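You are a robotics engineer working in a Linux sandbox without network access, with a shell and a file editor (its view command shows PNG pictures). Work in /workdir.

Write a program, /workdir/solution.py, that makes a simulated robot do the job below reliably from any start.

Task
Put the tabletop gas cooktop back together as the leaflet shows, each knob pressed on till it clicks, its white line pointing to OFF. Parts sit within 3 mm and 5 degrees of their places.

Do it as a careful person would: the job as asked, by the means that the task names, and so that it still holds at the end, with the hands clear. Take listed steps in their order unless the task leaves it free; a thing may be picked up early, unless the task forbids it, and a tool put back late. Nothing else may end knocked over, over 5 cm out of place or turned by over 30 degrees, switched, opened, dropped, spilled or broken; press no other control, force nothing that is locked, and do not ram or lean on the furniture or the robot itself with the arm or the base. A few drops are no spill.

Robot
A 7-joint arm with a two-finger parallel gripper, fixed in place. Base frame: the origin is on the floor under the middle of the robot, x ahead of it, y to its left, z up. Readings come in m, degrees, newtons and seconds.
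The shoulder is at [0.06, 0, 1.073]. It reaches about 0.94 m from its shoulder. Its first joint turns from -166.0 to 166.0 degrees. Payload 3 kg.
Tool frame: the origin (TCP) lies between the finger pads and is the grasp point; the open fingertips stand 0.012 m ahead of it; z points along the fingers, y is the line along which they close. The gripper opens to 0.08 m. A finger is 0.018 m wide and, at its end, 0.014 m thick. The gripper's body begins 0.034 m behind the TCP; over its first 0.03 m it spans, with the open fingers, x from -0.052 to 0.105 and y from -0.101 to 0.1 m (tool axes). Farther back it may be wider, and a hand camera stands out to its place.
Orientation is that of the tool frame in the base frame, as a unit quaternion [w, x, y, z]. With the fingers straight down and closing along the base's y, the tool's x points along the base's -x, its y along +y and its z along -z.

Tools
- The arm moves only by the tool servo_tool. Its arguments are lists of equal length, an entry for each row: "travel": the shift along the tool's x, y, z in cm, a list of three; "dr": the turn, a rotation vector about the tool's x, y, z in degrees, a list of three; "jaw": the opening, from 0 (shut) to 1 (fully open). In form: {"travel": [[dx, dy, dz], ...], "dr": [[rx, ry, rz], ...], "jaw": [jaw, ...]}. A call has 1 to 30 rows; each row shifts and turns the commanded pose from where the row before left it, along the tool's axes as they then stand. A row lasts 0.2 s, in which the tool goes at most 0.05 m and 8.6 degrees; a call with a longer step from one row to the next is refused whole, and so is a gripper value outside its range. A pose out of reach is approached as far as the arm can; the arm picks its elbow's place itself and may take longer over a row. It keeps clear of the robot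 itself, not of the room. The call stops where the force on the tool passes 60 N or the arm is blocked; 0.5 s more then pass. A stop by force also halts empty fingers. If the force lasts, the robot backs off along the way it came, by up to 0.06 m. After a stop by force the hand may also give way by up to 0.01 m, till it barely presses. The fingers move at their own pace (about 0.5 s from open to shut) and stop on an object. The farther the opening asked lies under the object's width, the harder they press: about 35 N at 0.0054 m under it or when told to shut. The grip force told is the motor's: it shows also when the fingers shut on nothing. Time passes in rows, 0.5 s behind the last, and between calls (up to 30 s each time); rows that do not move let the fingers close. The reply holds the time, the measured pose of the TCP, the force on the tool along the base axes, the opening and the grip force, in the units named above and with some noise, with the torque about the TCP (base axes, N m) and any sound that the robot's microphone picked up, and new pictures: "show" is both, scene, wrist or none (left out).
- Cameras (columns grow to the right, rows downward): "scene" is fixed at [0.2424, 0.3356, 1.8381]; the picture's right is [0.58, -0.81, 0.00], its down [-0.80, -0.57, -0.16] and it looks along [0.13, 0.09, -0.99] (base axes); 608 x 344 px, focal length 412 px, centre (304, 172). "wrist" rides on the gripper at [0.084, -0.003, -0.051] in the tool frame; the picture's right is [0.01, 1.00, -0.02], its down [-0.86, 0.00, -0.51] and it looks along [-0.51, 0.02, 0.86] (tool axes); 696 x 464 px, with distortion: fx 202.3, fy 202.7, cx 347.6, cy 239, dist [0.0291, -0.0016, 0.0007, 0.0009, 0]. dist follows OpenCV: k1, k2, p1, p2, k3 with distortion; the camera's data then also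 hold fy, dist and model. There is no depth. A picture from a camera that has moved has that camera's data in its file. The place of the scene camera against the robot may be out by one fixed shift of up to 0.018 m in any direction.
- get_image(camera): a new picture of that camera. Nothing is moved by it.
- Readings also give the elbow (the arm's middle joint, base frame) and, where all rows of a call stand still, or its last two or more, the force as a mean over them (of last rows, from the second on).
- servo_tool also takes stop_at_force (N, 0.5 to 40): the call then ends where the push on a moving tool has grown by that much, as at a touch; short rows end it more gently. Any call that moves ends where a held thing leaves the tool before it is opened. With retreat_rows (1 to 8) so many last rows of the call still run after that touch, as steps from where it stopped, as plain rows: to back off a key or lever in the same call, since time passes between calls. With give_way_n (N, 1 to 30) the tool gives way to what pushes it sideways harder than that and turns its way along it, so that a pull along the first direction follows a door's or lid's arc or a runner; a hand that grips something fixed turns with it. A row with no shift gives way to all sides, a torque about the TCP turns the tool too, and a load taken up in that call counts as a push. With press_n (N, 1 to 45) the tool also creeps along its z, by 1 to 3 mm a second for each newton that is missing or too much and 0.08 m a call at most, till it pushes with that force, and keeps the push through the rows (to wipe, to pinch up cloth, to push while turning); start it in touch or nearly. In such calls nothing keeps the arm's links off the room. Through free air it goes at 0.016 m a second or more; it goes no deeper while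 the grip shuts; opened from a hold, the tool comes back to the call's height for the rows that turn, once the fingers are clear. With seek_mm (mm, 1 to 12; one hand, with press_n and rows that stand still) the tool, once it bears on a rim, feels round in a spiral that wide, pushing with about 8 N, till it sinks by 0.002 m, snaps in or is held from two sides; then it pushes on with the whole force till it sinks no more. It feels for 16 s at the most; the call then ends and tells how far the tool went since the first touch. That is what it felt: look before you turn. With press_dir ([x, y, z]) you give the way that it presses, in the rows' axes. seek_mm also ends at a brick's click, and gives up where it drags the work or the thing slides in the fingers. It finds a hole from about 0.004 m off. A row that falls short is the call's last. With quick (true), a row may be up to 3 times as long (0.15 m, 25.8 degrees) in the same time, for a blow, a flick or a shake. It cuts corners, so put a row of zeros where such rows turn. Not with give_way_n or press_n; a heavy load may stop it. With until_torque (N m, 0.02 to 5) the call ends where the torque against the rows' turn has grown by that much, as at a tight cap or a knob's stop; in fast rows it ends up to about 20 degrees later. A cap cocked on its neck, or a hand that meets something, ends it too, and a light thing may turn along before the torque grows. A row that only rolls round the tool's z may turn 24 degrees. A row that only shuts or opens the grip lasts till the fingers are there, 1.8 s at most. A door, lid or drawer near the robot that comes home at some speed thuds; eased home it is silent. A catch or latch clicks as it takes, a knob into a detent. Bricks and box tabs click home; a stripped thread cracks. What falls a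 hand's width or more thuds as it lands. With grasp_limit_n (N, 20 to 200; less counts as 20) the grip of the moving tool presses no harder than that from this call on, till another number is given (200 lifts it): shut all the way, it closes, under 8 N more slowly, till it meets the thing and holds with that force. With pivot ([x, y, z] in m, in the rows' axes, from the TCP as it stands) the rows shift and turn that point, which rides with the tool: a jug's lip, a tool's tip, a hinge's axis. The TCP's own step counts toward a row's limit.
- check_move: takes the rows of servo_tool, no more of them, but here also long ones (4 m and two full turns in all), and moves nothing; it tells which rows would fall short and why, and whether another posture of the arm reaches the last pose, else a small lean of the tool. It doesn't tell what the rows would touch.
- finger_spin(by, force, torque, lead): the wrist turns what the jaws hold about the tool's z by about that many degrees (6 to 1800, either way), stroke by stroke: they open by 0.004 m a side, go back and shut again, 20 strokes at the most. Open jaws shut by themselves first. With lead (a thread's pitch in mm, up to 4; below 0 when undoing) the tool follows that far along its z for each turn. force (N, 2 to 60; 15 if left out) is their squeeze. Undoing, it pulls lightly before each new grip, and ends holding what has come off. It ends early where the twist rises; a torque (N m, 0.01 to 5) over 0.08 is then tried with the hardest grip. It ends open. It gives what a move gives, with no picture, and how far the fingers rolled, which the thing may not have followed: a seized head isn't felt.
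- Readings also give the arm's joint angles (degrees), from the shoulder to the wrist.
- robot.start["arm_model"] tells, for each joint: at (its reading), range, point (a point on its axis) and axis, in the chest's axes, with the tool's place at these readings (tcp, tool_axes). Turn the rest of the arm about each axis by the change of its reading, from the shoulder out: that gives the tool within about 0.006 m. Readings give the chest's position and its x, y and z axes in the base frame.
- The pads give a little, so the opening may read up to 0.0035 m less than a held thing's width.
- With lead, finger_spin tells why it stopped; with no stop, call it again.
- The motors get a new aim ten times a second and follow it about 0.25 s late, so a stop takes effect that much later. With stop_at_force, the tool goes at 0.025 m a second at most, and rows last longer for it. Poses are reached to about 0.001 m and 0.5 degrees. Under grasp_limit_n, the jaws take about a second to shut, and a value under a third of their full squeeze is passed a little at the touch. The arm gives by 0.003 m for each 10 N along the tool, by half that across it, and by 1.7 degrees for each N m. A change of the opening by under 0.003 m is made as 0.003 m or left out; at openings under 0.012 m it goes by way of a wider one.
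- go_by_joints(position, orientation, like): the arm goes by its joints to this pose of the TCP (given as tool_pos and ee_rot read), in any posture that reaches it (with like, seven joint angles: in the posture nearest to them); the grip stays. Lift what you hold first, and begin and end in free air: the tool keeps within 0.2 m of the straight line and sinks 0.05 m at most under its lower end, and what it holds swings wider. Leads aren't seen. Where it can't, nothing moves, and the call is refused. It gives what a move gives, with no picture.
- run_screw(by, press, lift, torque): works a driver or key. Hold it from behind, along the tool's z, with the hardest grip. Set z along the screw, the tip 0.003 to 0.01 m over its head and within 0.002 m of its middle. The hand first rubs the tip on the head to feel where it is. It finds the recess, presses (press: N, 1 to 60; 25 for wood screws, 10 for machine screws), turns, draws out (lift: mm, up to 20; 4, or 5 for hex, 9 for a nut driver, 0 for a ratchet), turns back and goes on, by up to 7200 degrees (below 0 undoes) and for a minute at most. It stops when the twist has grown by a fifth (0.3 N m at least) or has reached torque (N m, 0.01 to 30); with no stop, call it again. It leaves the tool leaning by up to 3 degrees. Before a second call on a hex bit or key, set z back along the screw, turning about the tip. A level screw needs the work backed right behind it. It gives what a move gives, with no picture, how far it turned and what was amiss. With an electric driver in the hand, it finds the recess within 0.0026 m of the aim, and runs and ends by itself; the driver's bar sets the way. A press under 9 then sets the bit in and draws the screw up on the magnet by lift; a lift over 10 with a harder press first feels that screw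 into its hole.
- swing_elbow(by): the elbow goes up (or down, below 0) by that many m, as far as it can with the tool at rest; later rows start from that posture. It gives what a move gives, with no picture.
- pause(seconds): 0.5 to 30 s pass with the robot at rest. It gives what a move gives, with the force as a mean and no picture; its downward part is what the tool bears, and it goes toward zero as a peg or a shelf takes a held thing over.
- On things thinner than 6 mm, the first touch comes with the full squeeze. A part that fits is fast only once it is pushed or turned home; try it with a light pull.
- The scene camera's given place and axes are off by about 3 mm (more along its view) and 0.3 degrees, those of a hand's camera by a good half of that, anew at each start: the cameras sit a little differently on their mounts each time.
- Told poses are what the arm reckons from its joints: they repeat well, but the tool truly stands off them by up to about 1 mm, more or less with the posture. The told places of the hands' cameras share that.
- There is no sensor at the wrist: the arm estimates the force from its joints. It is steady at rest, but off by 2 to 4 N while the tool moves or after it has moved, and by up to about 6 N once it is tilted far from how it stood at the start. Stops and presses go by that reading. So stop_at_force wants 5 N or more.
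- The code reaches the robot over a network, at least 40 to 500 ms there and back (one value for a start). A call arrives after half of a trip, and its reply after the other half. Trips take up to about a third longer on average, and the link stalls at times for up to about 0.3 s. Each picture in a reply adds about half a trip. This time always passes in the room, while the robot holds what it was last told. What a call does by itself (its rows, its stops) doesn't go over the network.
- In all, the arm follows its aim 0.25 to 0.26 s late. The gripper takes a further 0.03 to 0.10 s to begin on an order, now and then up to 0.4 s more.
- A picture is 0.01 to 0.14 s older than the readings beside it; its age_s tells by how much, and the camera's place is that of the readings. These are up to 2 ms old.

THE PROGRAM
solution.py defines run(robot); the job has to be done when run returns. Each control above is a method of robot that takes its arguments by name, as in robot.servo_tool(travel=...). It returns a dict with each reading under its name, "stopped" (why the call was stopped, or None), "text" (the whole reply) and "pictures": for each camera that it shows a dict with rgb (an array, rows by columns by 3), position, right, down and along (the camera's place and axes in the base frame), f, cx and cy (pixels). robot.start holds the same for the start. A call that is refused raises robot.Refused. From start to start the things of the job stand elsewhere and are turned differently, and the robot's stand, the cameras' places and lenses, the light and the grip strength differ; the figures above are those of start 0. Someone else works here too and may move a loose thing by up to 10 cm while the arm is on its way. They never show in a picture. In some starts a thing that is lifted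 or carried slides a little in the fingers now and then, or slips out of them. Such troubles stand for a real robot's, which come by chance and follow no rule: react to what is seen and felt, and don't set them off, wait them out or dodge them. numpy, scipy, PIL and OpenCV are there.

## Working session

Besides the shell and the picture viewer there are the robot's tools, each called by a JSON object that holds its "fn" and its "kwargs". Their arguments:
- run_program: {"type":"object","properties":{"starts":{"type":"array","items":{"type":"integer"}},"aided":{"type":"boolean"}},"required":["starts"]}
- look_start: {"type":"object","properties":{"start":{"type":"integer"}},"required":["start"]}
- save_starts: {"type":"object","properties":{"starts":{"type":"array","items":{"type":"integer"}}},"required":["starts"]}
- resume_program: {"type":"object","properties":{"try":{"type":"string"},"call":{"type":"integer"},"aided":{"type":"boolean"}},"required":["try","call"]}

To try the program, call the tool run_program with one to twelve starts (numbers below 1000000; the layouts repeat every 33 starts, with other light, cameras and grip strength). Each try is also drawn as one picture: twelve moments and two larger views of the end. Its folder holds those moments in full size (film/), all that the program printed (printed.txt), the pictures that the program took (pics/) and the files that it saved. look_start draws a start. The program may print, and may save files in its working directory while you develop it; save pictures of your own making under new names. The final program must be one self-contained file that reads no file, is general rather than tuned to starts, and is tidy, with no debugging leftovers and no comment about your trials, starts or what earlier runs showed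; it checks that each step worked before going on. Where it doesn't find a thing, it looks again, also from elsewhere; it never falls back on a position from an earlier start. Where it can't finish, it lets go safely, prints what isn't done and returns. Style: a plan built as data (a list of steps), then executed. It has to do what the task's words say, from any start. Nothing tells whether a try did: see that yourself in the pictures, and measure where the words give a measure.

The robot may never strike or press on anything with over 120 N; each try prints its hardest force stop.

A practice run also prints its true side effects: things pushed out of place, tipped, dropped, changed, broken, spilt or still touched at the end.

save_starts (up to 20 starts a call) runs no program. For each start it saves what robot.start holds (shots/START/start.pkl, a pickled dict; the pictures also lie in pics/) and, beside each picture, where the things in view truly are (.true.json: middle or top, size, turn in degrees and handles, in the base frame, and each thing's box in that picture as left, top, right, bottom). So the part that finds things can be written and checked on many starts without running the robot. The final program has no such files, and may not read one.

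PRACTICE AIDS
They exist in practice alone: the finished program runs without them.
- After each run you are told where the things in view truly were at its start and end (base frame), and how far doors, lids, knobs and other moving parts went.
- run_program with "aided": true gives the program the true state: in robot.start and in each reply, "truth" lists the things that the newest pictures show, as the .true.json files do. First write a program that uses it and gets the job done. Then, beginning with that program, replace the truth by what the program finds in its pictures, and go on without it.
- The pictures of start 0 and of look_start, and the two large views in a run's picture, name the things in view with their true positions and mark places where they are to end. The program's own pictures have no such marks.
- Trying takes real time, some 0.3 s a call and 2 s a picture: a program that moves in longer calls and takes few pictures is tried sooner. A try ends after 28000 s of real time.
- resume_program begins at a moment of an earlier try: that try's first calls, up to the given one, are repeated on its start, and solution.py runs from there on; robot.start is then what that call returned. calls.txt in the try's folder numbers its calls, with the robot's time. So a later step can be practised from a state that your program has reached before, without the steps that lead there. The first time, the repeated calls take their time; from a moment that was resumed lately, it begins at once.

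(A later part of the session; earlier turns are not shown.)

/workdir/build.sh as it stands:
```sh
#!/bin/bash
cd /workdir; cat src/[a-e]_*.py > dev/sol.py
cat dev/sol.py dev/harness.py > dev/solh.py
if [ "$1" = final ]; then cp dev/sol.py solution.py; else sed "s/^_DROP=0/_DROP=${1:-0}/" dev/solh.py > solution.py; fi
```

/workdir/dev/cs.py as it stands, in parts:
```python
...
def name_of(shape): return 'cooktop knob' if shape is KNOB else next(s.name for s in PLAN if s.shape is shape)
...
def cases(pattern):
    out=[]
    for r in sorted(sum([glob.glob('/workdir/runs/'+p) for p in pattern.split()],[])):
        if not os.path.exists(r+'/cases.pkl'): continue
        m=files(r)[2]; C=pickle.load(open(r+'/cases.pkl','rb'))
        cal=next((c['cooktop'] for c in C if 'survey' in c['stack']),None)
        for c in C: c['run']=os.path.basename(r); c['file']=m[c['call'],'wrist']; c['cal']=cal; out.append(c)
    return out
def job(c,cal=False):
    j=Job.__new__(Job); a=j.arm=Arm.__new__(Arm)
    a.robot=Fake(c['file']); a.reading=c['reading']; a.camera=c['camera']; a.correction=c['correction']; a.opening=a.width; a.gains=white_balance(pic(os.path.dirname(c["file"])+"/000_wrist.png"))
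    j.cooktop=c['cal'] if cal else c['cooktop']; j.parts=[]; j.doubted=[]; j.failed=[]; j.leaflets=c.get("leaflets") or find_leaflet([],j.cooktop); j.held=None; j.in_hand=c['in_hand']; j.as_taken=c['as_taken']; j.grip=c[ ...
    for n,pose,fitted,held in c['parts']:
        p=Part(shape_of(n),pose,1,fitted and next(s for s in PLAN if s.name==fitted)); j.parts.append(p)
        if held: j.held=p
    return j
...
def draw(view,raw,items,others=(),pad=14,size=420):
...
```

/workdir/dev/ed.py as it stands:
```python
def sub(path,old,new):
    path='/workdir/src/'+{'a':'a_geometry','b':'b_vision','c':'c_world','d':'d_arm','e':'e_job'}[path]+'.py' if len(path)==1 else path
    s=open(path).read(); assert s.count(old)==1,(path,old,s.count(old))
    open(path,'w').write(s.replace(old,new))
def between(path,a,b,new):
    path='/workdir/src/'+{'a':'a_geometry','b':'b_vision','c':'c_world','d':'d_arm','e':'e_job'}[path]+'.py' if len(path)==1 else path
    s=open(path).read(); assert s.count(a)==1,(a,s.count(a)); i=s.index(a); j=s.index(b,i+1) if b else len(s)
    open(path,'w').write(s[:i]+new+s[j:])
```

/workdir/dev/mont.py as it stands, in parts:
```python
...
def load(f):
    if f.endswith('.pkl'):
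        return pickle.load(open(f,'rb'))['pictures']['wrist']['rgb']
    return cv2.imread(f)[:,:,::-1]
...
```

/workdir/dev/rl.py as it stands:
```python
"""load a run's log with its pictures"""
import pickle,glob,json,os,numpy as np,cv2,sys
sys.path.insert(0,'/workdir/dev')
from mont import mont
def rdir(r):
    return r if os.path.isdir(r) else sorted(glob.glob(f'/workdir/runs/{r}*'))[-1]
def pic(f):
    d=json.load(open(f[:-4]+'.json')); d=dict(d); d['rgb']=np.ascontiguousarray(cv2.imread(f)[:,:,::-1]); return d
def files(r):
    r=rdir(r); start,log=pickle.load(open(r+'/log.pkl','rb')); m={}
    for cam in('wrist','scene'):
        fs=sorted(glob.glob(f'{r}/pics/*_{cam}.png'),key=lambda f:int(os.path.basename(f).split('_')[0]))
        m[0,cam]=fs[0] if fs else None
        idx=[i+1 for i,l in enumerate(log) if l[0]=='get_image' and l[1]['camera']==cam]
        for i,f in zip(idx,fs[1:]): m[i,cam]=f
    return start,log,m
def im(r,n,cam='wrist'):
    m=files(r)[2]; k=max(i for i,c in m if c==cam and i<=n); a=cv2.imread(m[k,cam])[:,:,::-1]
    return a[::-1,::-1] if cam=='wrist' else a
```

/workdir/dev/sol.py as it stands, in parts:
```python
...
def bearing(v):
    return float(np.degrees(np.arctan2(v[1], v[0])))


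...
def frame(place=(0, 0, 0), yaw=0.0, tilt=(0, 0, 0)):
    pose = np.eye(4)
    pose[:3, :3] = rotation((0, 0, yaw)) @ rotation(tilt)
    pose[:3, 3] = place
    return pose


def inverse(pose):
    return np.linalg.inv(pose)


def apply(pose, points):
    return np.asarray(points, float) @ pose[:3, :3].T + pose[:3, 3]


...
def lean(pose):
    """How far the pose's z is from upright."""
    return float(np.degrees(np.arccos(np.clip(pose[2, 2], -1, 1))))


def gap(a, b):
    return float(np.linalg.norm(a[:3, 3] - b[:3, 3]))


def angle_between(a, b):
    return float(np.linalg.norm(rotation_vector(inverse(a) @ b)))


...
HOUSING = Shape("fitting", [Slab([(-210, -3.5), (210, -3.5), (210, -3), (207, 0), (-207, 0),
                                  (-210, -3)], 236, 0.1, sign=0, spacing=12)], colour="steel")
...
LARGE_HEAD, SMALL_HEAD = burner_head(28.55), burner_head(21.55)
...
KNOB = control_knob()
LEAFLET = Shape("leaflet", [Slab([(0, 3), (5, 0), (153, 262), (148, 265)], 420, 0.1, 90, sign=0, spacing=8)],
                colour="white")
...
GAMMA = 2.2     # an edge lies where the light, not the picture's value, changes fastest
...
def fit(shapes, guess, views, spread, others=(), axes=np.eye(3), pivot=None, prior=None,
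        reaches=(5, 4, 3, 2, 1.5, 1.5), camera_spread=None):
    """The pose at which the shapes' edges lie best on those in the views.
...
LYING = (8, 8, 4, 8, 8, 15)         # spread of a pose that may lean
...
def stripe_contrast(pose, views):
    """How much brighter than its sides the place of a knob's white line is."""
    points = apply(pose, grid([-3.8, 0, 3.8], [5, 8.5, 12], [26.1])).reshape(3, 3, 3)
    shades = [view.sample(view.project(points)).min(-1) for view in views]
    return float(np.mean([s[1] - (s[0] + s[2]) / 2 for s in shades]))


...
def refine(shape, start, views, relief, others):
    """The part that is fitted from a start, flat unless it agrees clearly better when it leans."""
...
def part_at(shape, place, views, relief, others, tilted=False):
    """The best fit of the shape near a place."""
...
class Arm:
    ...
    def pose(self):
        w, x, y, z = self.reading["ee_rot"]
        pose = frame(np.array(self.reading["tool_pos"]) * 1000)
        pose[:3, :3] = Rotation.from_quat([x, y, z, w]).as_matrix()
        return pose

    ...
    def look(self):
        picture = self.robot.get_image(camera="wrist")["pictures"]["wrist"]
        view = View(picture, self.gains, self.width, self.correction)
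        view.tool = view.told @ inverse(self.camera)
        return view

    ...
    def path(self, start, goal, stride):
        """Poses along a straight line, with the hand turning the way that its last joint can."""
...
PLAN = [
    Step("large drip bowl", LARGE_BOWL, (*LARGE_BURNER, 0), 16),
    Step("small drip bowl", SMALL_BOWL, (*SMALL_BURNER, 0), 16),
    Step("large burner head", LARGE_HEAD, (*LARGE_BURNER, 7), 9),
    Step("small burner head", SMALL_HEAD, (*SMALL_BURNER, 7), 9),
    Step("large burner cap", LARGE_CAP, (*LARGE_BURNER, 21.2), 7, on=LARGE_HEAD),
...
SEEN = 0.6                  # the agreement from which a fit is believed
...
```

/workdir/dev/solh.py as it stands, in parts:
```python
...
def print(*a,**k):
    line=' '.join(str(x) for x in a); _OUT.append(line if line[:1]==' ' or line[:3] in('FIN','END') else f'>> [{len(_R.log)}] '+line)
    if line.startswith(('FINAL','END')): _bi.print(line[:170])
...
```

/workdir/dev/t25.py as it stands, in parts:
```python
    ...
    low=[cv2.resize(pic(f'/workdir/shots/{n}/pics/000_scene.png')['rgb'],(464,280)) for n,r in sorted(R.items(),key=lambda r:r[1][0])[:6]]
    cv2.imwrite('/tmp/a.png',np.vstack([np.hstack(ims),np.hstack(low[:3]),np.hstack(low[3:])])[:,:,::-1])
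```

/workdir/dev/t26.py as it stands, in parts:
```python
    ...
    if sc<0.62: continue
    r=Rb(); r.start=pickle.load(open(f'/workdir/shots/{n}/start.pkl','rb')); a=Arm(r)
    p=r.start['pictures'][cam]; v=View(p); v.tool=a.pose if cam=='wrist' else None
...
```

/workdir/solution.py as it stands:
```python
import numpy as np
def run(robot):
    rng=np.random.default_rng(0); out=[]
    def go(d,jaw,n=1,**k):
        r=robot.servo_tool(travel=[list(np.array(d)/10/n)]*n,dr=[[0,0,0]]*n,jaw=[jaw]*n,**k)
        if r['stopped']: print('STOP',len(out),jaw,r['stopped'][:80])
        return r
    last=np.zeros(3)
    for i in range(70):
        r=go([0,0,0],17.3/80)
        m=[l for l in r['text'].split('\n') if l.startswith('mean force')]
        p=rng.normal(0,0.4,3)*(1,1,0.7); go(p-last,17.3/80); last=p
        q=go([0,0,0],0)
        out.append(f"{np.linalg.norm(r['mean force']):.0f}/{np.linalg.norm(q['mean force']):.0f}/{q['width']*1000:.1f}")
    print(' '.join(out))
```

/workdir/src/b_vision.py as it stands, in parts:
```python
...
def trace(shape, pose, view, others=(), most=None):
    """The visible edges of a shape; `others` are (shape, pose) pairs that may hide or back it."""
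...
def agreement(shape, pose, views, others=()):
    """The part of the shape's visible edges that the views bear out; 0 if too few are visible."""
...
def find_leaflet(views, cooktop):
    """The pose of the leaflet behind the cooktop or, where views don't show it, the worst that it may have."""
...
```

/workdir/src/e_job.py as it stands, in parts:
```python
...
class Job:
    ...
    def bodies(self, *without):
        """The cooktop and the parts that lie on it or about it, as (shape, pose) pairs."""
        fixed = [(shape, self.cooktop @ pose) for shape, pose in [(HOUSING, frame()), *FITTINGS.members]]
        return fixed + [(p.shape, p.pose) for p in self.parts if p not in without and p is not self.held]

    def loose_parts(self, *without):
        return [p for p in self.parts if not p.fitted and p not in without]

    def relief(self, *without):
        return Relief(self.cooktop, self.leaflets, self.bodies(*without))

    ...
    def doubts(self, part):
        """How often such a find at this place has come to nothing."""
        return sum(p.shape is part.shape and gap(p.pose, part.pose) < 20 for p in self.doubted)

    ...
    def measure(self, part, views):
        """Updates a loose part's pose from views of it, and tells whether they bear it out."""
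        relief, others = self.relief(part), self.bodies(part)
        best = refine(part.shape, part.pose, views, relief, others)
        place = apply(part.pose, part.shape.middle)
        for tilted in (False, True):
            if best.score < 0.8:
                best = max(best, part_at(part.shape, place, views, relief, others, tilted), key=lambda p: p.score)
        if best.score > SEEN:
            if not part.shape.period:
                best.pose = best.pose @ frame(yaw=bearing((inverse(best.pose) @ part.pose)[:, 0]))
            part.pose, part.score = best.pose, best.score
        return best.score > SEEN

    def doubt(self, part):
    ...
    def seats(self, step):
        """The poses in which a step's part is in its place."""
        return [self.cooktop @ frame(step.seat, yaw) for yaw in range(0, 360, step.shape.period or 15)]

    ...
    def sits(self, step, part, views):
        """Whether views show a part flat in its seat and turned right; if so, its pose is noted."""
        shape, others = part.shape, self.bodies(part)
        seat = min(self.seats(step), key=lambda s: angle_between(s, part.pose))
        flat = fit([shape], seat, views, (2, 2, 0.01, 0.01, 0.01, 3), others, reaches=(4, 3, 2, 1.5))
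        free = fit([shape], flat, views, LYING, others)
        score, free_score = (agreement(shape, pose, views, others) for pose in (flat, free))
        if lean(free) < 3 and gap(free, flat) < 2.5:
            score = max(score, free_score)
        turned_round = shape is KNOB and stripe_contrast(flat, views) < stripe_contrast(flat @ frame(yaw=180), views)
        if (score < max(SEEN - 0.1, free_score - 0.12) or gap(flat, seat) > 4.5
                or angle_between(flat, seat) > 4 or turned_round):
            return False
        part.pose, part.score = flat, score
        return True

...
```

```bash
cd /workdir && ./build.sh && cat > dev/marg.py <<'E'
import sys,re,glob,os
ab=lambda n:''.join(w[0] for w in n.split()).upper().replace('DB','B').replace('BH','H').replace('BC','C').replace('PS','S')
for pat in sys.argv[1:]:
  for r in sorted(glob.glob(f'/workdir/runs/{pat}*')):
    t=open(r+'/trace.txt').read()
    me=sorted((float(s),ab(n)) for n,s in re.findall(r'measure ([a-z ]+) True ([\d.]+)',t))
    si=sorted((float(s),ab(n)) for n,s in re.findall(r'sits ([a-z ]+) True ([\d.]+)',t))
    ho=sorted(float(s) for s in re.findall(r'check_hold w=[\d.]+ score ([\d.]+)',t))
    f=lambda L:' '.join(f'{n}{s:.2f}' for s,n in L[:3])
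    print(os.path.basename(r),'| meas',f(me),'F',len(re.findall(r'measure [a-z ]+ False',t)),'| sits',f(si),'F',[ab(n) for n in re.findall(r'sits ([a-z ]+) False',t)],'| hold',ho[:2],'NOLEAF' if 'NO LEAF' in t else '')
E
python dev/marg.py 036 043
```

```text
036_start100 | meas SB0.75 LS0.79 SH0.80 F 0 | sits LK0.70 SC0.77 LH0.86 F [] | hold [0.54, 0.65] 
036_start102 | meas LH0.72 LH0.77 SH0.77 F 2 | sits SH0.69 LH0.74 LC0.82 F ['LC'] | hold [0.72, 0.74] 
036_start103 | meas LH0.77 LH0.77 SH0.78 F 0 | sits SH0.72 LH0.77 LC0.78 F [] | hold [0.71, 0.72] 
036_start105 | meas  F 0 | sits  F [] | hold [] 
036_start106 | meas LH0.70 LH0.73 SH0.74 F 0 | sits LH0.65 SC0.67 SH0.72 F ['SC'] | hold [0.73, 0.76] 
036_start107 | meas LH0.81 SH0.85 LH0.87 F 0 | sits SC0.80 SB0.82 LH0.84 F [] | hold [0.72, 0.77] 
036_start109 | meas LH0.82 LH0.83 LB0.86 F 0 | sits SB0.76 LB0.77 LK0.83 F [] | hold [0.64, 0.68] 
036_start99 | meas LH0.77 LH0.79 SH0.79 F 0 | sits LC0.68 SH0.77 LH0.78 F [] | hold [0.58, 0.64] 
043_start105 | meas LH0.72 LH0.77 LH0.77 F 2 | sits SH0.76 LH0.78 LC0.79 F [] | hold [0.57, 0.69] 
043_start166 | meas SB0.78 LH0.80 SH0.81 F 0 | sits LH0.75 SH0.75 SC0.78 F [] | hold [0.57, 0.66] 
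043_start205 | meas LH0.80 LB0.83 LH0.84 F 0 | sits LC0.74 SC0.81 LH0.87 F [] | hold [0.73, 0.74] 
043_start236 | meas LH0.78 LH0.78 SH0.78 F 0 | sits LH0.79 SH0.80 SC0.81 F ['LC'] | hold [0.7, 0.71] 
043_start237 | meas LH0.63 SH0.68 SB0.70 F 0 | sits LC0.58 SH0.62 LH0.68 F [] | hold [0.63, 0.67] NOLEAF
043_start251 | meas LH0.76 LH0.80 SH0.81 F 0 | sits LH0.81 SH0.81 SC0.83 F [] | hold [0.63, 0.72] 
```

```bash
cd /workdir/dev && cat > t28.py <<'E'
from cs import *
def blur_of(rgb):
    light=(np.asarray(rgb,np.float32)**GAMMA).mean(-1)
    s=[np.percentile(np.hypot(*np.gradient(cv2.GaussianBlur(light,(0,0),k))),99.5) for k in (0.6,2)]
    return s[0]/s[1]
R=[]
for n in sorted(int(x) for x in os.listdir('/workdir/shots')):
    p=pic(f'/workdir/shots/{n}/pics/000_wrist.png'); g=p['rgb'].astype(float).mean(2)
    R.append((round(float(blur_of(p['rgb'])),2),n,int(p['f']),round(float(np.median(np.abs(cv2.Laplacian(g,-1)))),1)))
R.sort(); print(R[:22]); print(R[22::12]); print(R[-4:]); print([r for r in R if r[1] in (99,100,102,103,105,106,107,109,166,205,236,237,251)])
print(sorted(R,key=lambda r:(r[0]-1)*r[2])[:12])
ims=[]
for r in R[:4]+[R[len(R)//2],R[-1]]:
    t=json.load(open(f'/workdir/shots/{r[1]}/pics/000_wrist.true.json'))['things']; b=next((x for x in t if 'head' in x['name']),t[0])['box']
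    a=cv2.getRectSubPix(cv2.imread(f'/workdir/shots/{r[1]}/pics/000_wrist.png'),(110,80),((b[0]+b[2])//2+.5,(b[1]+b[3])//2+.5)); a=cv2.resize(a,None,fx=4,fy=4,interpolation=cv2.INTER_NEAREST); cv2.putText(a,str(r),(5,20),0,0.6,(0,255,0),2); ims.append(a)
cv2.imwrite('/tmp/a.png',np.vstack([np.hstack(ims[:3]),np.hstack(ims[3:])]))
E
python t28.py
```

```text
[(1.7, 237, 234, 2.0), (1.71, 270, 219, 2.3), (1.72, 99, 292, 5.3), (1.72, 106, 183, 2.7), (1.73, 243, 226, 5.3), (1.76, 34, 231, 2.3), (1.76, 37, 224, 5.3), (1.77, 1, 221, 2.3), (1.78, 273, 261, 4.0), (1.79, 44, 260, 5.0), (1.79, 206, 197, 5.3), (1.8, 138, 212, 2.7), (1.81, 151, 260, 5.3), (1.82, 235, 211, 2.7), (1.83, 135, 184, 4.7), (1.83, 210, 245, 4.7), (1.85, 285, 178, 3.0), (1.86, 68, 213, 2.0), (1.86, 218, 176, 2.3), (1.86, 244, 204, 3.0), (1.86, 272, 205, 3.0), (1.86, 281, 212, 4.7)]
[(1.87, 134, 177, 4.3), (1.96, 286, 207, 4.7), (2.0, 171, 186, 3.0), (2.03, 241, 209, 4.7), (2.07, 173, 212, 4.0), (2.13, 137, 197, 4.3), (2.15, 181, 217, 4.7), (2.19, 166, 215, 4.0), (2.25, 208, 206, 4.7), (2.33, 139, 178, 4.3), (2.41, 144, 205, 3.0)]
[(2.48, 182, 208, 6.0), (2.49, 146, 199, 4.7), (2.5, 150, 217, 3.7), (2.56, 249, 216, 3.7)]
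[(1.7, 237, 234, 2.0), (1.72, 99, 292, 5.3), (1.72, 106, 183, 2.7), (1.94, 103, 207, 3.3), (1.94, 236, 278, 2.7), (1.98, 105, 249, 3.0), (2.01, 205, 300, 4.0), (2.09, 100, 262, 5.7), (2.14, 102, 198, 5.0), (2.17, 109, 274, 3.0), (2.19, 166, 215, 4.0), (2.24, 107, 211, 7.0), (2.25, 251, 244, 3.0)]
[(1.72, 106, 183, 2.7), (1.85, 285, 178, 3.0), (1.86, 218, 176, 2.3), (1.83, 135, 184, 4.7), (1.87, 134, 177, 4.3), (1.71, 270, 219, 2.3), (1.79, 206, 197, 5.3), (1.7, 237, 234, 2.0), (1.73, 243, 226, 5.3), (1.8, 138, 212, 2.7), (1.77, 1, 221, 2.3), (1.76, 37, 224, 5.3)]Traceback (most recent call last):
  File "/workdir/dev/t28.py", line 14, in <module>
    t=json.load(open(f'/workdir/shots/{r[1]}/pics/000_wrist.true.json'))['things']; b=next((x for x in t if 'head' in x['name']),t[0])['box']
                                                                                      ~~~~~~~~~~~~~~~~~~~~~~~~~~~~~~~~~~~~~~~~~~~~~~~~^^^^^^^
KeyError: 'box'
```

View /tmp/a.png

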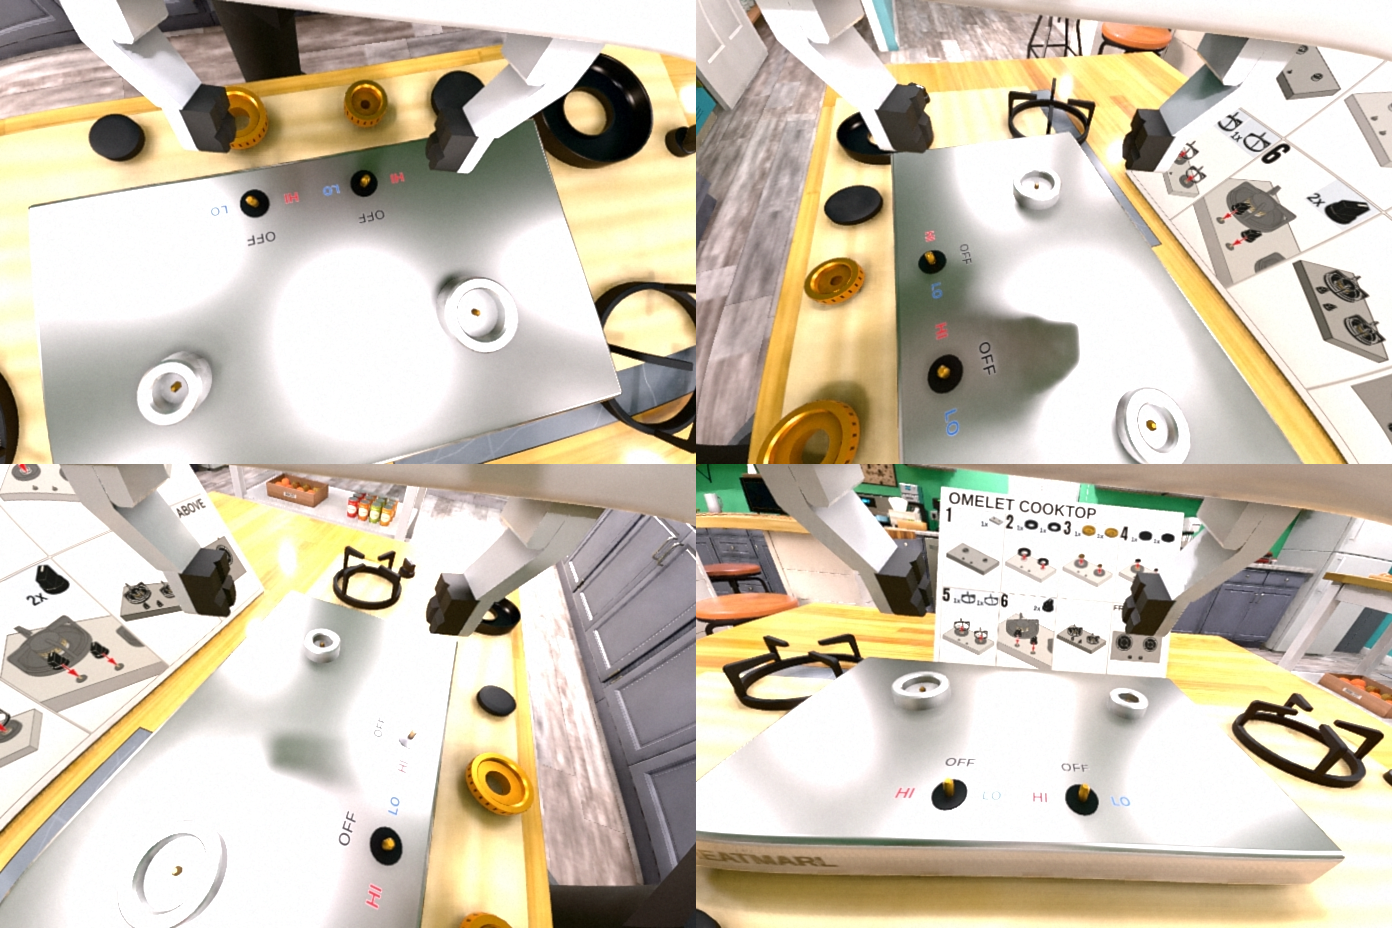

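```bash
cd /workdir/dev && cat > t29.py <<'E'
from cs import *
def sharpen(v,a,lin):
    g=GAMMA if lin else 1
    L=v.image**g; v.image=np.maximum(L+a*(L-cv2.GaussianBlur(L,(0,0),1.2)),L*0.6)**(1/g)
for pat in sys.argv[1:]:
    C=cases(pat)
    for a,lin in ((0,0),(0.6,0),(0.6,1),(1.0,1)):
        out=[]
        for c in C:
            j=job(c); v=None
            if 'locate' in c['stack'] and 'survey' not in c['stack']:
                v=j.arm.look(); sharpen(v,a,lin); tgt=apply(v.tool,(10,0,150))
                p=min(j.loose_parts(),key=lambda p:np.linalg.norm((p.pose[:3,3]-tgt)[:2]))
                if p.shape.kind=='head':
                    q=refine(p.shape,p.pose,[v],j.relief(p),j.bodies(p)); out.append(f"m{name_of(p.shape)[0]}H {q.score:.2f}")
            elif 'confirm' in c['stack'] and 'follow_cooktop' not in c['stack']:
                P=[(s,p) for p in j.loose_parts() for s in PLAN if s.shape is p.shape and gap(p.pose,j.cooktop@frame(s.seat))<8]
                if not P: continue
                s,p=P[0]; v=j.arm.look(); sharpen(v,a,lin); ok=j.sits(s,p,[v]); out.append(f"{s.shape.kind[0]} {p.score if ok else 0:.2f}")
        V=[job(c).arm.look() for c in C if 'survey' in c['stack']][:3]
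        for v in V: sharpen(v,a,lin)
        L=find_leaflet(V,C[0]['cal'])
        print(pat[-3:],a,lin,' '.join(out),'leaf',len(L)==1 and round(agreement(LEAFLET,L[0],V,[(HOUSING,C[0]['cal'])]),2))
E
python t29.py 043_start237 036_start106 036_start99 043_start236
```

```text
237 0 0 b 0.95 b 1.00 mlH 0.63 h 0.68 msH 0.66 h 0.62 c 0.58 c 0.72 s 0.99 s 0.94 k 0.86 k 0.89 s 0.98 s 0.91 leaf False
237 0.6 0 b 0.96 b 1.00 mlH 0.67 h 0.71 msH 0.70 h 0.66 c 0.62 c 0.73 s 0.99 s 0.95 k 0.87 k 0.90 s 0.98 s 0.93 leaf False
237 0.6 1 b 0.97 b 1.00 mlH 0.67 h 0.71 msH 0.70 h 0.67 c 0.61 c 0.73 s 0.99 s 0.95 k 0.86 k 0.90 s 0.98 s 0.93 leaf False
237 1.0 1 b 0.97 b 1.00 mlH 0.68 h 0.74 msH 0.71 h 0.72 c 0.63 c 0.75 s 0.99 s 0.95 k 0.85 k 0.90 s 0.98 s 0.94 leaf False
106 0 0 b 0.94 b 0.97 mlH 0.70 h 0.65 msH 0.73 h 0.72 c 0.77 c 0.00 c 0.00 s 0.88 s 0.91 k 0.83 k 0.94 s 0.91 s 0.91 leaf 0.77
106 0.6 0 b 0.94 b 0.97 mlH 0.74 h 0.69 msH 0.79 h 0.75 c 0.82 c 0.00 c 0.78 s 0.90 s 0.93 k 0.86 k 0.96 s 0.93 s 0.93 leaf 0.78
106 0.6 1 b 0.94 b 0.98 mlH 0.73 h 0.70 msH 0.77 h 0.75 c 0.83 c 0.00 c 0.00 s 0.91 s 0.93 k 0.86 k 0.96 s 0.92 s 0.93 leaf 0.77
106 1.0 1 b 0.95 b 0.98 mlH 0.74 h 0.71 msH 0.79 h 0.76 c 0.84 c 0.00 c 0.79 s 0.90 s 0.93 k 0.87 k 0.97 s 0.93 s 0.93 leaf 0.78
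t99 0 0 b 0.97 b 0.97 mlH 0.78 h 0.78 msH 0.77 h 0.75 c 0.71 c 0.78 s 0.87 s 0.92 k 0.86 k 0.85 s 0.88 s 0.93 leaf 0.82
t99 0.6 0 b 0.98 b 0.97 mlH 0.81 h 0.82 msH 0.85 h 0.82 c 0.73 c 0.80 s 0.89 s 0.92 k 0.89 k 0.85 s 0.90 s 0.94 leaf 0.84
t99 0.6 1 b 0.97 b 0.98 mlH 0.81 h 0.82 msH 0.85 h 0.83 c 0.74 c 0.79 s 0.89 s 0.92 k 0.87 k 0.86 s 0.90 s 0.94 leaf 0.85
t99 1.0 1 b 0.97 b 0.98 mlH 0.82 h 0.84 msH 0.86 h 0.83 c 0.74 c 0.78 s 0.89 s 0.93 k 0.87 k 0.86 s 0.90 s 0.94 leaf 0.85
236 0 0 b 0.96 b 0.96 mlH 0.76 h 0.79 msH 0.78 h 0.80 c 0.00 c 0.90 c 0.81 s 0.94 s 0.93 k 0.82 k 0.90 s 0.94 s 0.95 leaf 0.82
236 0.6 0 b 0.98 b 0.97 mlH 0.34 h 0.84 msH 0.82 h 0.84 c 0.74 c 0.91 c 0.86 s 0.95 s 0.95 k 0.84 k 0.91 s 0.95 s 0.97 leaf 0.83
236 0.6 1 b 0.96 b 0.95 mlH 0.82 h 0.85 msH 0.84 h 0.84 c 0.86 c 0.92 c 0.84 s 0.95 s 0.95 k 0.82 k 0.92 s 0.94 s 0.97 leaf 0.83
236 1.0 1 b 0.96 b 0.95 mlH 0.84 h 0.86 msH 0.83 h 0.85 c 0.86 c 0.93 c 0.83 s 0.95 s 0.95 k 0.81 k 0.93 s 0.94 s 0.97 leaf 0.85
```

```bash
cd /workdir/dev && cat > t30.py <<'E'
from cs import *
ims=[]
for r in sorted(sum([glob.glob(f'/workdir/runs/{p}*') for p in ('020','021','036','043')],[])):
    V=[];last=None
    for c in cases(os.path.basename(r)):
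        if 'confirm' in c['stack'] and 'follow_cooktop' not in c['stack']:
            j=job(c)
            P=[(s,p) for p in j.loose_parts() for s in PLAN if s.shape is p.shape and gap(p.pose,j.cooktop@frame(s.seat))<8]
            if not P: continue
            s,p=P[0]
            if s.shape.kind not in('cap','head'): continue
            v=j.arm.look(); V=(V if s is last else [])+[v]; last=s
            shape,others=p.shape,j.bodies(p); seat=min(j.seats(s),key=lambda q:angle_between(q,p.pose))
            flat=fit([shape],seat,V,(2,2,0.01,0.01,0.01,3),others,reaches=(4,3,2,1.5)); free=fit([shape],flat,V,LYING,others)
            a,b=(agreement(shape,q,V,others) for q in (flat,free)); ok=j.sits(s,p,V)
            if not ok or p.score<0.66:
                print(c['run'],s.name,len(V),ok,round(a,2),round(b,2),'lean',round(lean(free),1),(inverse(j.cooktop)@free)[:3,3]-s.seat,(inverse(j.cooktop)@flat)[:3,3]-s.seat)
                ims.append(draw(v,pic(c['file'])['rgb'],[(shape,flat,(255,0,0)),(shape,free,(0,255,255))],others,size=340))
ims=ims[:12]; ims+=[ims[0]*0]*(-len(ims)%4)
cv2.imwrite('/tmp/a.png',np.vstack([np.hstack(ims[i:i+4]) for i in range(0,len(ims),4)])[:,:,::-1])
E
python t30.py
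```

```text
020_start13 large burner cap 1 False 0.74 0.9 lean 4.0 [-0.48  2.01 -3.37] [ 0.23 -0.89 -0.  ]
020_start14 small burner cap 1 False 0.75 0.87 lean 9.8 [-0.22  0.33 -1.36] [-0.35 -1.06 -0.  ]
021_start15 large burner cap 1 False 0.77 0.95 lean 4.5 [-0.51  3.05 -2.72] [ 0.23  0.67 -0.  ]
021_start21 small burner cap 1 False 0.79 0.92 lean 6.9 [ 0.83  4.23 -6.05] [ 0.22  0.01 -0.  ]
036_start102 large burner cap 1 False 0.74 0.93 lean 4.8 [-0.59  1.82 -2.55] [ 0.13 -0.5  -0.  ]
036_start106 large burner head 1 True 0.65 0.65 lean 0.3 [-0.14  0.64 -0.4 ] [-0.04  0.48 -0.  ]
036_start106 small burner cap 1 False 0.64 0.83 lean 4.0 [-0.27  2.91 -4.01] [-1.   0.2 -0. ]
043_start105 large burner head 1 False 0.31 0.78 lean 0.3 [-1.55  3.1   0.34] [-0.14  0.9   0.  ]
043_start236 large burner cap 1 False 0.68 0.85 lean 1.4 [-0.61  1.12 -2.15] [-0.25 -0.33 -0.  ]
043_start237 small burner head 1 True 0.62 0.62 lean 0.6 [-1.01  1.01 -0.49] [-0.92  0.67 -0.  ]
043_start237 large burner cap 1 True 0.58 0.67 lean 4.3 [-0.37  0.49 -1.45] [-0.17 -0.41 -0.  ]
```

View /tmp/a.png

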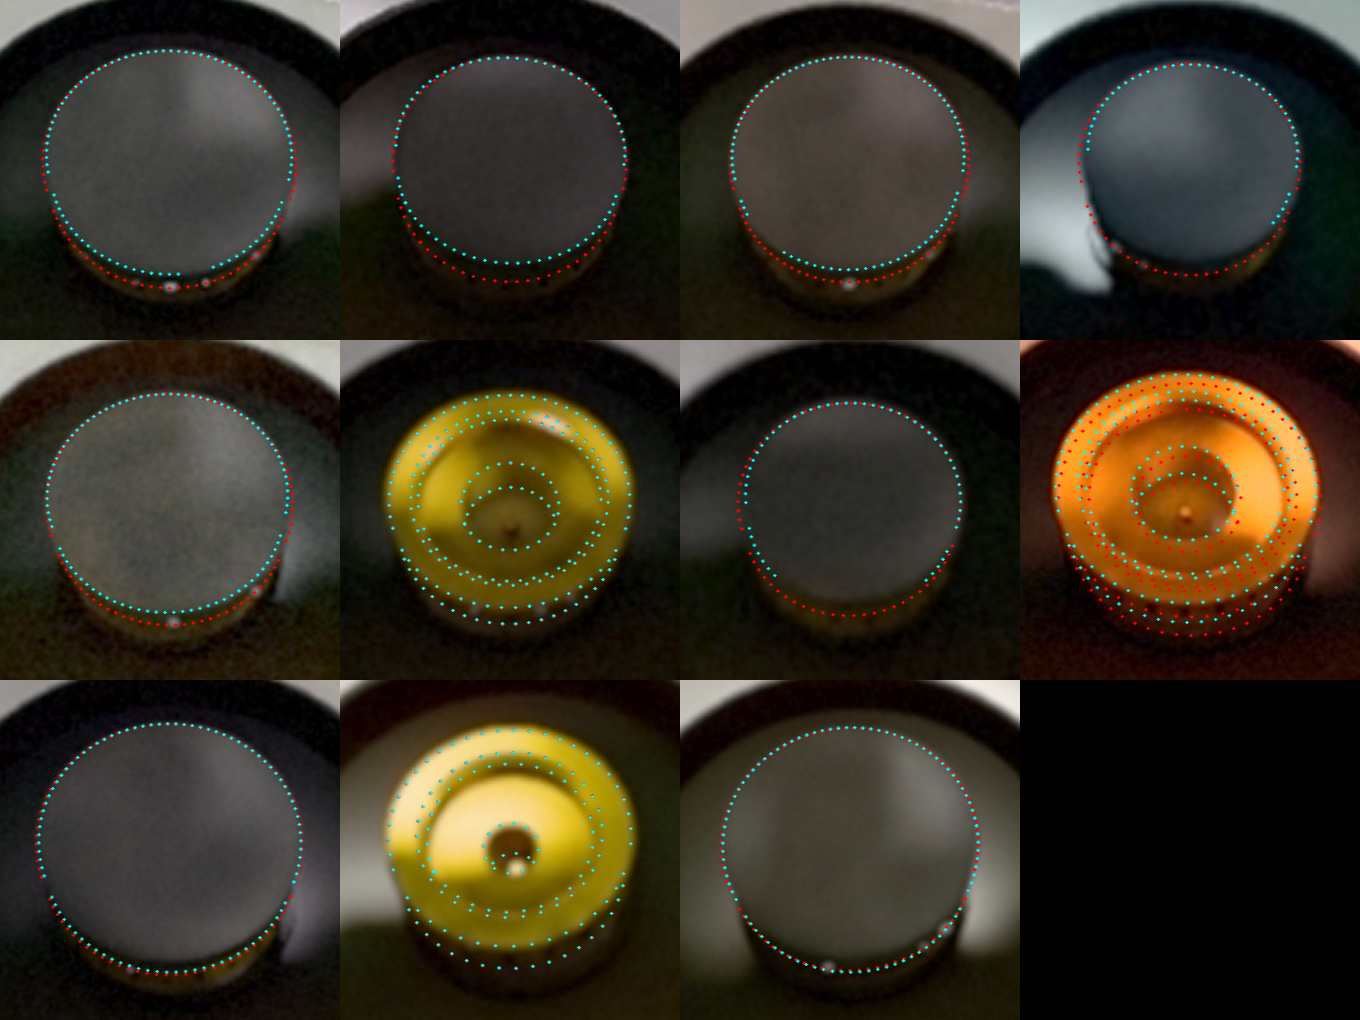

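```bash
cd /workdir/dev && cat > t31.py <<'E'
from cs import *
from multiprocessing import Pool
cv2.setNumThreads(1)
def one(r):
    out=[]
    for c in cases(os.path.basename(r)):
        if 'locate' in c['stack'] and 'survey' not in c['stack']:
            j=job(c); v=j.arm.look(); tgt=apply(v.tool,(10,0,150))
            if not j.loose_parts(): continue
            p=min(j.loose_parts(),key=lambda p:np.linalg.norm((p.pose[:3,3]-tgt)[:2]))
            if p.shape.kind=='head':
                R,B=j.relief(p),j.bodies(p); q=refine(p.shape,p.pose,[v],R,B); o=SMALL_HEAD if p.shape is LARGE_HEAD else LARGE_HEAD
                w=[part_at(o,apply(p.pose,p.shape.middle),[v],R,B,t).score for t in (False,True)]
                out.append((p.shape is LARGE_HEAD,q.score,*w))
    return out
if __name__=='__main__':
    A=np.array(sum(Pool(2).map(one,sorted(sum([glob.glob(f'/workdir/runs/{p}*') for p in ('020','021','036','043')],[]))),[]))
    for L in (1,0):
        B=A[A[:,0]==L]; print(L,'true',np.sort(B[:,1])[:8],'wrong flat',np.sort(B[:,2])[-5:],'tilted',np.sort(B[:,3])[-8:])
E
OMP_NUM_THREADS=1 OPENBLAS_NUM_THREADS=1 python t31.py
```

```text
1 true [0.   0.03 0.63 0.69 0.7  0.7  0.71 0.72] wrong flat [0.53 0.54 0.56 0.56 0.58] tilted [0.55 0.55 0.57 0.58 0.61 0.62 0.63 0.66]
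0 true [0.   0.   0.   0.13 0.46 0.64 0.66 0.71] wrong flat [0.35 0.36 0.37 0.38 0.48] tilted [0.37 0.37 0.38 0.39 0.4  0.42 0.42 0.49]
```

```bash
cd /workdir && grep -E "measure (small|large) burner head False" runs/02[01]*/trace.txt runs/036*/trace.txt | cut -c1-150; python - <<'E'
import sys; sys.path.insert(0,'/workdir/dev')
from ed import *
sub('e','''        if best.score > SEEN:
            if not part.shape.period:
                best.pose = best.pose @ frame(yaw=bearing((inverse(best.pose) @ part.pose)[:, 0]))
            part.pose, part.score = best.pose, best.score
        return best.score > SEEN
''','''        if best.score < SEEN - 0.04 * min(self.doubts(part), 2):     # a find that keeps coming back
            return False
        if not part.shape.period:
            best.pose = best.pose @ frame(yaw=bearing((inverse(best.pose) @ part.pose)[:, 0]))
        part.pose, part.score = best.pose, best.score
        return True
''')
sub('e','''        turned_round = shape is KNOB and stripe_contrast(flat, views) < stripe_contrast(flat @ frame(yaw=180), views)
        if (score < max(SEEN - 0.1, free_score - 0.12) or gap(flat, seat) > 4.5
                or angle_between(flat, seat) > 4 or turned_round):
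            return False
''','''        needed = max(SEEN - 0.05 * (1 + len(views)), free_score - 0.12)
        if score < needed or gap(flat, seat) > 4.5 or angle_between(flat, seat) > 4:
            return False
        if shape is KNOB and stripe_contrast(flat, views) < stripe_contrast(flat @ frame(yaw=180), views):
            return False
''')
E
./build.sh 0.5
```

```text
runs/020_start13/trace.txt:  [71 t=133 cpu=0.3] measure large burner head False 0.76 at [-183.9 -164.1  -50.1] yaw 53 lean 0.1 
runs/020_start13/trace.txt:  [75 t=139 cpu=0.2] measure large burner head False 0.76 at [-183.9 -164.1  -50.1] yaw 53 lean 0.1 
runs/020_start15/trace.txt:  [99 t=155 cpu=0.2] measure small burner head False 0.85 at [235.  -18.5   8.2] yaw 69 lean 66.3 
runs/021_start49/trace.txt:  [94 t=165 cpu=0.2] measure small burner head False 0.62 at [16.2 -8.8  3.6] yaw 41 lean 34.5 
runs/021_start49/trace.txt:  [96 t=168 cpu=0.2] measure small burner head False 0.82 at [-95.1  50.9  27.5] yaw 40 lean 32.1 
runs/021_start49/trace.txt:  [98 t=173 cpu=0.2] measure small burner head False 0.46 at [-102.5   24.8   28.4] yaw 34 lean 29.7 
```

{"fn": "run_program", "kwargs": {"starts": [270,285,276,182,144,243], "aided": true}}

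```text
start 270: the program ran to its end; ended at 468 s after 354 calls; force stops 0; side effects: none; picture: runs/045_start270/film.png
truly, at the start (base frame, m): large drip bowl middle [0.092, 0.695, 0.753], turned -35.0 degrees; large burner head middle [0.179, 0.575, 0.754], turned -66.0 degrees; large burner cap middle [0.36, 0.466, 0.752], turned -88.0 degrees; large pan support middle [0.186, 0.846, 0.77], turned -35.0 degrees; small drip bowl middle [0.668, 0.271, 0.753], turned 86.0 degrees; small burner head middle [0.305, 0.515, 0.754], turned 81.0 degrees; small burner cap middle [0.451, 0.37, 0.752], turned -25.0 degrees; small pan support middle [0.794, 0.485, 0.77], turned 47.0 degrees; cooktop knob middle [-0.025, 0.779, 0.755], turned -115.0 degrees; cooktop knob middle [0.637, 0.442, 0.757], turned 93.0 degrees
truly, at the end (base frame, m): large drip bowl middle [0.359, 0.71, 0.803], turned -50.0 degrees; large burner head middle [0.359, 0.71, 0.811], turned 19.0 degrees; large burner cap middle [0.359, 0.71, 0.823], turned -64.0 degrees; large pan support middle [0.359, 0.711, 0.82], turned -35.0 degrees; small drip bowl middle [0.539, 0.583, 0.803], turned 111.0 degrees; small burner head middle [0.539, 0.583, 0.811], turned 61.0 degrees; small burner cap middle [0.539, 0.583, 0.823], turned -14.0 degrees; small pan support middle [0.539, 0.582, 0.82], turned 55.0 degrees; cooktop knob middle [0.414, 0.527, 0.81], turned -35.0 degrees; cooktop knob middle [0.34, 0.578, 0.81], turned -36.0 degrees; tabletop gas cooktop middle [0.43, 0.628, 0.777], turned -35.0 degrees; cooktop board middle [0.403, 0.59, 0.74], turned -35.0 degrees; cooktop leaflet middle [0.616, 0.855, 0.869], turned -46.0 degrees
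FINAL OK 0.6/-1 0.1/-1 0.6/-1 0.1/-1 0.6/-1 0.1/-1 1.6/-1/y0 1.0/-1/y0 0.4/-1/y-1 0.4/-1/y0 clicks 2
END cpu 41 calls 354 t 468 fmax 48

start 285: the program ran to its end; ended at 525 s after 242 calls; force stops 0; side effects: none; picture: runs/045_start285/film.png
truly, at the start (base frame, m): large drip bowl middle [0.236, 0.61, 0.748], turned -55.0 degrees; large burner head middle [0.301, 0.443, 0.749], turned 163.0 degrees; large burner cap middle [0.41, 0.268, 0.747], turned 21.0 degrees; large pan support middle [0.375, 0.72, 0.765], turned -55.0 degrees; small drip bowl middle [0.579, 0.098, 0.748], turned 12.0 degrees; small burner head middle [0.346, 0.362, 0.749], turned -122.0 degrees; small burner cap middle [0.482, 0.188, 0.747], turned 161.0 degrees; small pan support middle [0.797, 0.225, 0.765], turned -178.0 degrees; cooktop knob middle [0.277, 0.777, 0.752], turned 98.0 degrees; cooktop knob middle [0.663, -0.046, 0.748], turned -143.0 degrees; cooktop board middle [0.492, 0.405, 0.735], turned -55.0 degrees; tabletop gas cooktop middle [0.53, 0.431, 0.772], turned -55.0 degrees
truly, at the end (base frame, m): large drip bowl middle [0.49, 0.532, 0.798], turned -60.0 degrees; large burner head middle [0.491, 0.533, 0.806], turned -136.0 degrees; large burner cap middle [0.41, 0.268, 0.747], turned 21.0 degrees; large pan support middle [0.375, 0.72, 0.765], turned -55.0 degrees; small drip bowl middle [0.617, 0.352, 0.798], turned 47.0 degrees; small burner head middle [0.41, 0.338, 0.761], turned -147.0 degrees; small burner cap middle [0.482, 0.188, 0.747], turned 161.0 degrees; small pan support middle [0.797, 0.225, 0.765], turned -178.0 degrees; cooktop knob middle [0.277, 0.777, 0.752], turned 98.0 degrees; cooktop knob middle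 [0.663, -0.046, 0.748], turned -143.0 degrees; tabletop gas cooktop middle [0.53, 0.431, 0.772], turned -55.0 degrees; cooktop board middle [0.492, 0.405, 0.735], turned -55.0 degrees; cooktop leaflet middle [0.762, 0.594, 0.864], turned -55.0 degrees
FINAL BAD 1.2/-2 0.6/-2 0.7/-2 208.0/-47/t90 276.5/-72 212.9/-72 220.8/-52/y-0 220.0/-52/y-33 392.3/-54/y153 428.4/-58/t15/y-88 clicks 0
END cpu 183 calls 242 t 524 fmax 6

start 276: the program ran to its end; ended at 478 s after 351 calls; force stops 0; side effects: none; picture: runs/045_start276/film.png
truly, at the start (base frame, m): large drip bowl middle [0.105, 0.606, 0.754], turned -32.0 degrees; large burner head middle [0.377, 0.379, 0.755], turned -117.0 degrees; large burner cap middle [0.203, 0.477, 0.753], turned 131.0 degrees; large pan support middle [0.191, 0.761, 0.771], turned -32.0 degrees; small drip bowl middle [0.661, 0.286, 0.754], turned -92.0 degrees; small burner head middle [0.28, 0.47, 0.755], turned -82.0 degrees; small burner cap middle [0.452, 0.346, 0.753], turned 83.0 degrees; small pan support middle [0.742, 0.461, 0.771], turned -149.0 degrees; cooktop knob middle [0.124, 0.851, 0.758], turned -137.0 degrees; cooktop knob middle [0.738, 0.242, 0.758], turned 162.0 degrees; cooktop board middle [0.42, 0.515, 0.741], turned -32.0 degrees
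truly, at the end (base frame, m): large drip bowl middle [0.371, 0.631, 0.804], turned -60.0 degrees; large burner head middle [0.37, 0.632, 0.812], turned 149.0 degrees; large burner cap middle [0.37, 0.632, 0.824], turned 148.0 degrees; large pan support middle [0.372, 0.632, 0.821], turned -122.0 degrees; small drip bowl middle [0.556, 0.514, 0.804], turned -63.0 degrees; small burner head middle [0.555, 0.514, 0.812], turned -85.0 degrees; small burner cap middle [0.555, 0.513, 0.824], turned 65.0 degrees; small pan support middle [0.556, 0.515, 0.821], turned 147.0 degrees; cooktop knob middle [0.358, 0.501, 0.81], turned -32.0 degrees; cooktop knob middle [0.434, 0.452, 0.81], turned -33.0 degrees; tabletop gas cooktop middle [0.445, 0.554, 0.778], turned -32.0 degrees; cooktop board middle [0.42, 0.515, 0.741], turned -32.0 degrees; cooktop leaflet middle [0.56, 0.817, 0.87], turned -22.0 degrees
FINAL BAD 0.7/-1 2.1/-1 2.0/-1 2.6/-1 1.9/-1 2.0/-1 1.0/-1/y1 3.1/-1/y-0 1.7/-2/y1 1.4/-2/y-0 clicks 2
END cpu 45 calls 351 t 478 fmax 40

start 182: the program ran to its end; ended at 621 s after 380 calls; force stops 0; side effects: none; picture: runs/045_start182/film.png
truly, at the start (base frame, m): large drip bowl middle [0.611, 0.246, 0.747], turned -101.0 degrees; large burner head middle [0.542, 0.1, 0.748], turned 143.0 degrees; large burner cap middle [0.49, -0.127, 0.746], turned 64.0 degrees; large pan support middle [0.786, 0.222, 0.764], turned -101.0 degrees; small drip bowl middle [0.446, -0.384, 0.747], turned -40.0 degrees; small burner head middle [0.541, 0.029, 0.748], turned 71.0 degrees; small burner cap middle [0.502, -0.192, 0.746], turned 115.0 degrees; small pan support middle [0.699, -0.471, 0.764], turned -11.0 degrees; cooktop knob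 middle [0.669, 0.362, 0.751], turned 14.0 degrees; cooktop knob middle [0.627, -0.337, 0.751], turned 151.0 degrees
truly, at the end (base frame, m): large drip bowl middle [0.732, 0.009, 0.797], turned -119.0 degrees; large burner head middle [0.732, 0.009, 0.805], turned 59.0 degrees; large burner cap middle [0.732, 0.009, 0.817], turned 38.0 degrees; large pan support middle [0.732, 0.008, 0.814], turned 79.0 degrees; small drip bowl middle [0.689, -0.207, 0.797], turned -19.0 degrees; small burner head middle [0.69, -0.208, 0.805], turned 74.0 degrees; small burner cap middle [0.69, -0.207, 0.817], turned 89.0 degrees; small pan support middle [0.69, -0.207, 0.814], turned -11.0 degrees; cooktop knob middle [0.587, -0.116, 0.804], turned -102.0 degrees; cooktop knob middle [0.604, -0.028, 0.804], turned -101.0 degrees; tabletop gas cooktop middle [0.686, -0.089, 0.771], turned -101.0 degrees; cooktop board middle [0.641, -0.081, 0.734], turned -101.0 degrees; cooktop leaflet middle [0.953, -0.068, 0.863], turned -98.0 degrees
FINAL OK 0.5/-1 0.8/-1 0.5/-1 0.6/-1 0.5/-0 0.5/-0 0.5/-1/y0 0.5/-1/y0 0.7/-0/y0 0.4/-0/y-1 clicks 2
END cpu 43 calls 380 t 620 fmax 4

start 144: the program ran to its end; ended at 545 s after 397 calls; force stops 0; side effects: none; picture: runs/045_start144/film.png
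truly, at the start (base frame, m): large drip bowl middle [0.105, 0.606, 0.754], turned -32.0 degrees; large burner head middle [0.377, 0.379, 0.755], turned -117.0 degrees; large burner cap middle [0.203, 0.477, 0.753], turned 131.0 degrees; large pan support middle [0.191, 0.761, 0.771], turned -32.0 degrees; small drip bowl middle [0.661, 0.286, 0.754], turned -92.0 degrees; small burner head middle [0.279, 0.47, 0.755], turned -82.0 degrees; small burner cap middle [0.452, 0.346, 0.753], turned 83.0 degrees; small pan support middle [0.742, 0.461, 0.771], turned -149.0 degrees; cooktop knob middle [0.124, 0.851, 0.758], turned -137.0 degrees; cooktop knob middle [0.738, 0.242, 0.758], turned 162.0 degrees; tabletop gas cooktop middle [0.445, 0.554, 0.778], turned -32.0 degrees; cooktop board middle [0.42, 0.515, 0.741], turned -32.0 degrees
truly, at the end (base frame, m): large drip bowl middle [0.369, 0.633, 0.804], turned -78.0 degrees; large burner head middle [0.369, 0.632, 0.812], turned -14.0 degrees; large burner cap middle [0.369, 0.632, 0.824], turned -156.0 degrees; large pan support middle [0.369, 0.633, 0.821], turned -122.0 degrees; small drip bowl middle [0.555, 0.515, 0.804], turned -153.0 degrees; small burner head middle [0.556, 0.515, 0.812], turned -78.0 degrees; small burner cap middle [0.556, 0.514, 0.824], turned 46.0 degrees; small pan support middle [0.555, 0.515, 0.821], turned -122.0 degrees; cooktop knob middle [0.357, 0.5, 0.81], turned -32.0 degrees; cooktop knob middle [0.433, 0.452, 0.81], turned -33.0 degrees; tabletop gas cooktop middle [0.445, 0.554, 0.778], turned -32.0 degrees; cooktop board middle [0.42, 0.515, 0.741], turned -32.0 degrees; cooktop leaflet middle [0.56, 0.817, 0.87], turned -22.0 degrees
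FINAL OK 1.1/-1 0.7/-1 0.3/-1 1.1/-1 0.3/-1 0.9/-1 1.1/-1/y0 0.7/-1/y0 0.2/-1/y0 0.1/-1/y-1 clicks 2
END cpu 45 calls 397 t 545 fmax 14

start 243: the program ran to its end; ended at 570 s after 385 calls; force stops 0; side effects: none; picture: runs/045_start243/film.png
truly, at the start (base frame, m): large drip bowl middle [0.105, 0.606, 0.754], turned -32.0 degrees; large burner head middle [0.377, 0.379, 0.755], turned -117.0 degrees; large burner cap middle [0.203, 0.477, 0.753], turned 131.0 degrees; large pan support middle [0.191, 0.761, 0.771], turned -32.0 degrees; small drip bowl middle [0.661, 0.286, 0.754], turned -92.0 degrees; small burner head middle [0.28, 0.47, 0.755], turned -82.0 degrees; small burner cap middle [0.452, 0.346, 0.753], turned 83.0 degrees; small pan support middle [0.742, 0.461, 0.771], turned -149.0 degrees; cooktop knob middle [0.124, 0.851, 0.758], turned -137.0 degrees; cooktop knob middle [0.738, 0.242, 0.758], turned 162.0 degrees; tabletop gas cooktop middle [0.445, 0.554, 0.778], turned -32.0 degrees; cooktop board middle [0.42, 0.515, 0.741], turned -32.0 degrees
truly, at the end (base frame, m): large drip bowl middle [0.37, 0.633, 0.804], turned -81.0 degrees; large burner head middle [0.37, 0.632, 0.812], turned -16.0 degrees; large burner cap middle [0.37, 0.632, 0.824], turned 99.0 degrees; large pan support middle [0.371, 0.632, 0.821], turned -122.0 degrees; small drip bowl middle [0.555, 0.514, 0.804], turned -53.0 degrees; small burner head middle [0.556, 0.514, 0.812], turned -65.0 degrees; small burner cap middle [0.556, 0.514, 0.824], turned 100.0 degrees; small pan support middle [0.556, 0.514, 0.821], turned 147.0 degrees; cooktop knob middle [0.358, 0.501, 0.81], turned -33.0 degrees; cooktop knob middle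 [0.434, 0.452, 0.81], turned -32.0 degrees; tabletop gas cooktop middle [0.445, 0.554, 0.778], turned -32.0 degrees; cooktop board middle [0.42, 0.515, 0.741], turned -32.0 degrees; cooktop leaflet middle [0.56, 0.817, 0.87], turned -22.0 degrees
FINAL OK 1.3/-1 1.4/-1 0.8/-1 0.4/-1 0.8/-1 0.4/-1 0.3/-1/y0 0.4/-1/y-1 0.8/-2/y-1 0.1/-2/y0 clicks 2
END cpu 49 calls 385 t 570 fmax 38
```

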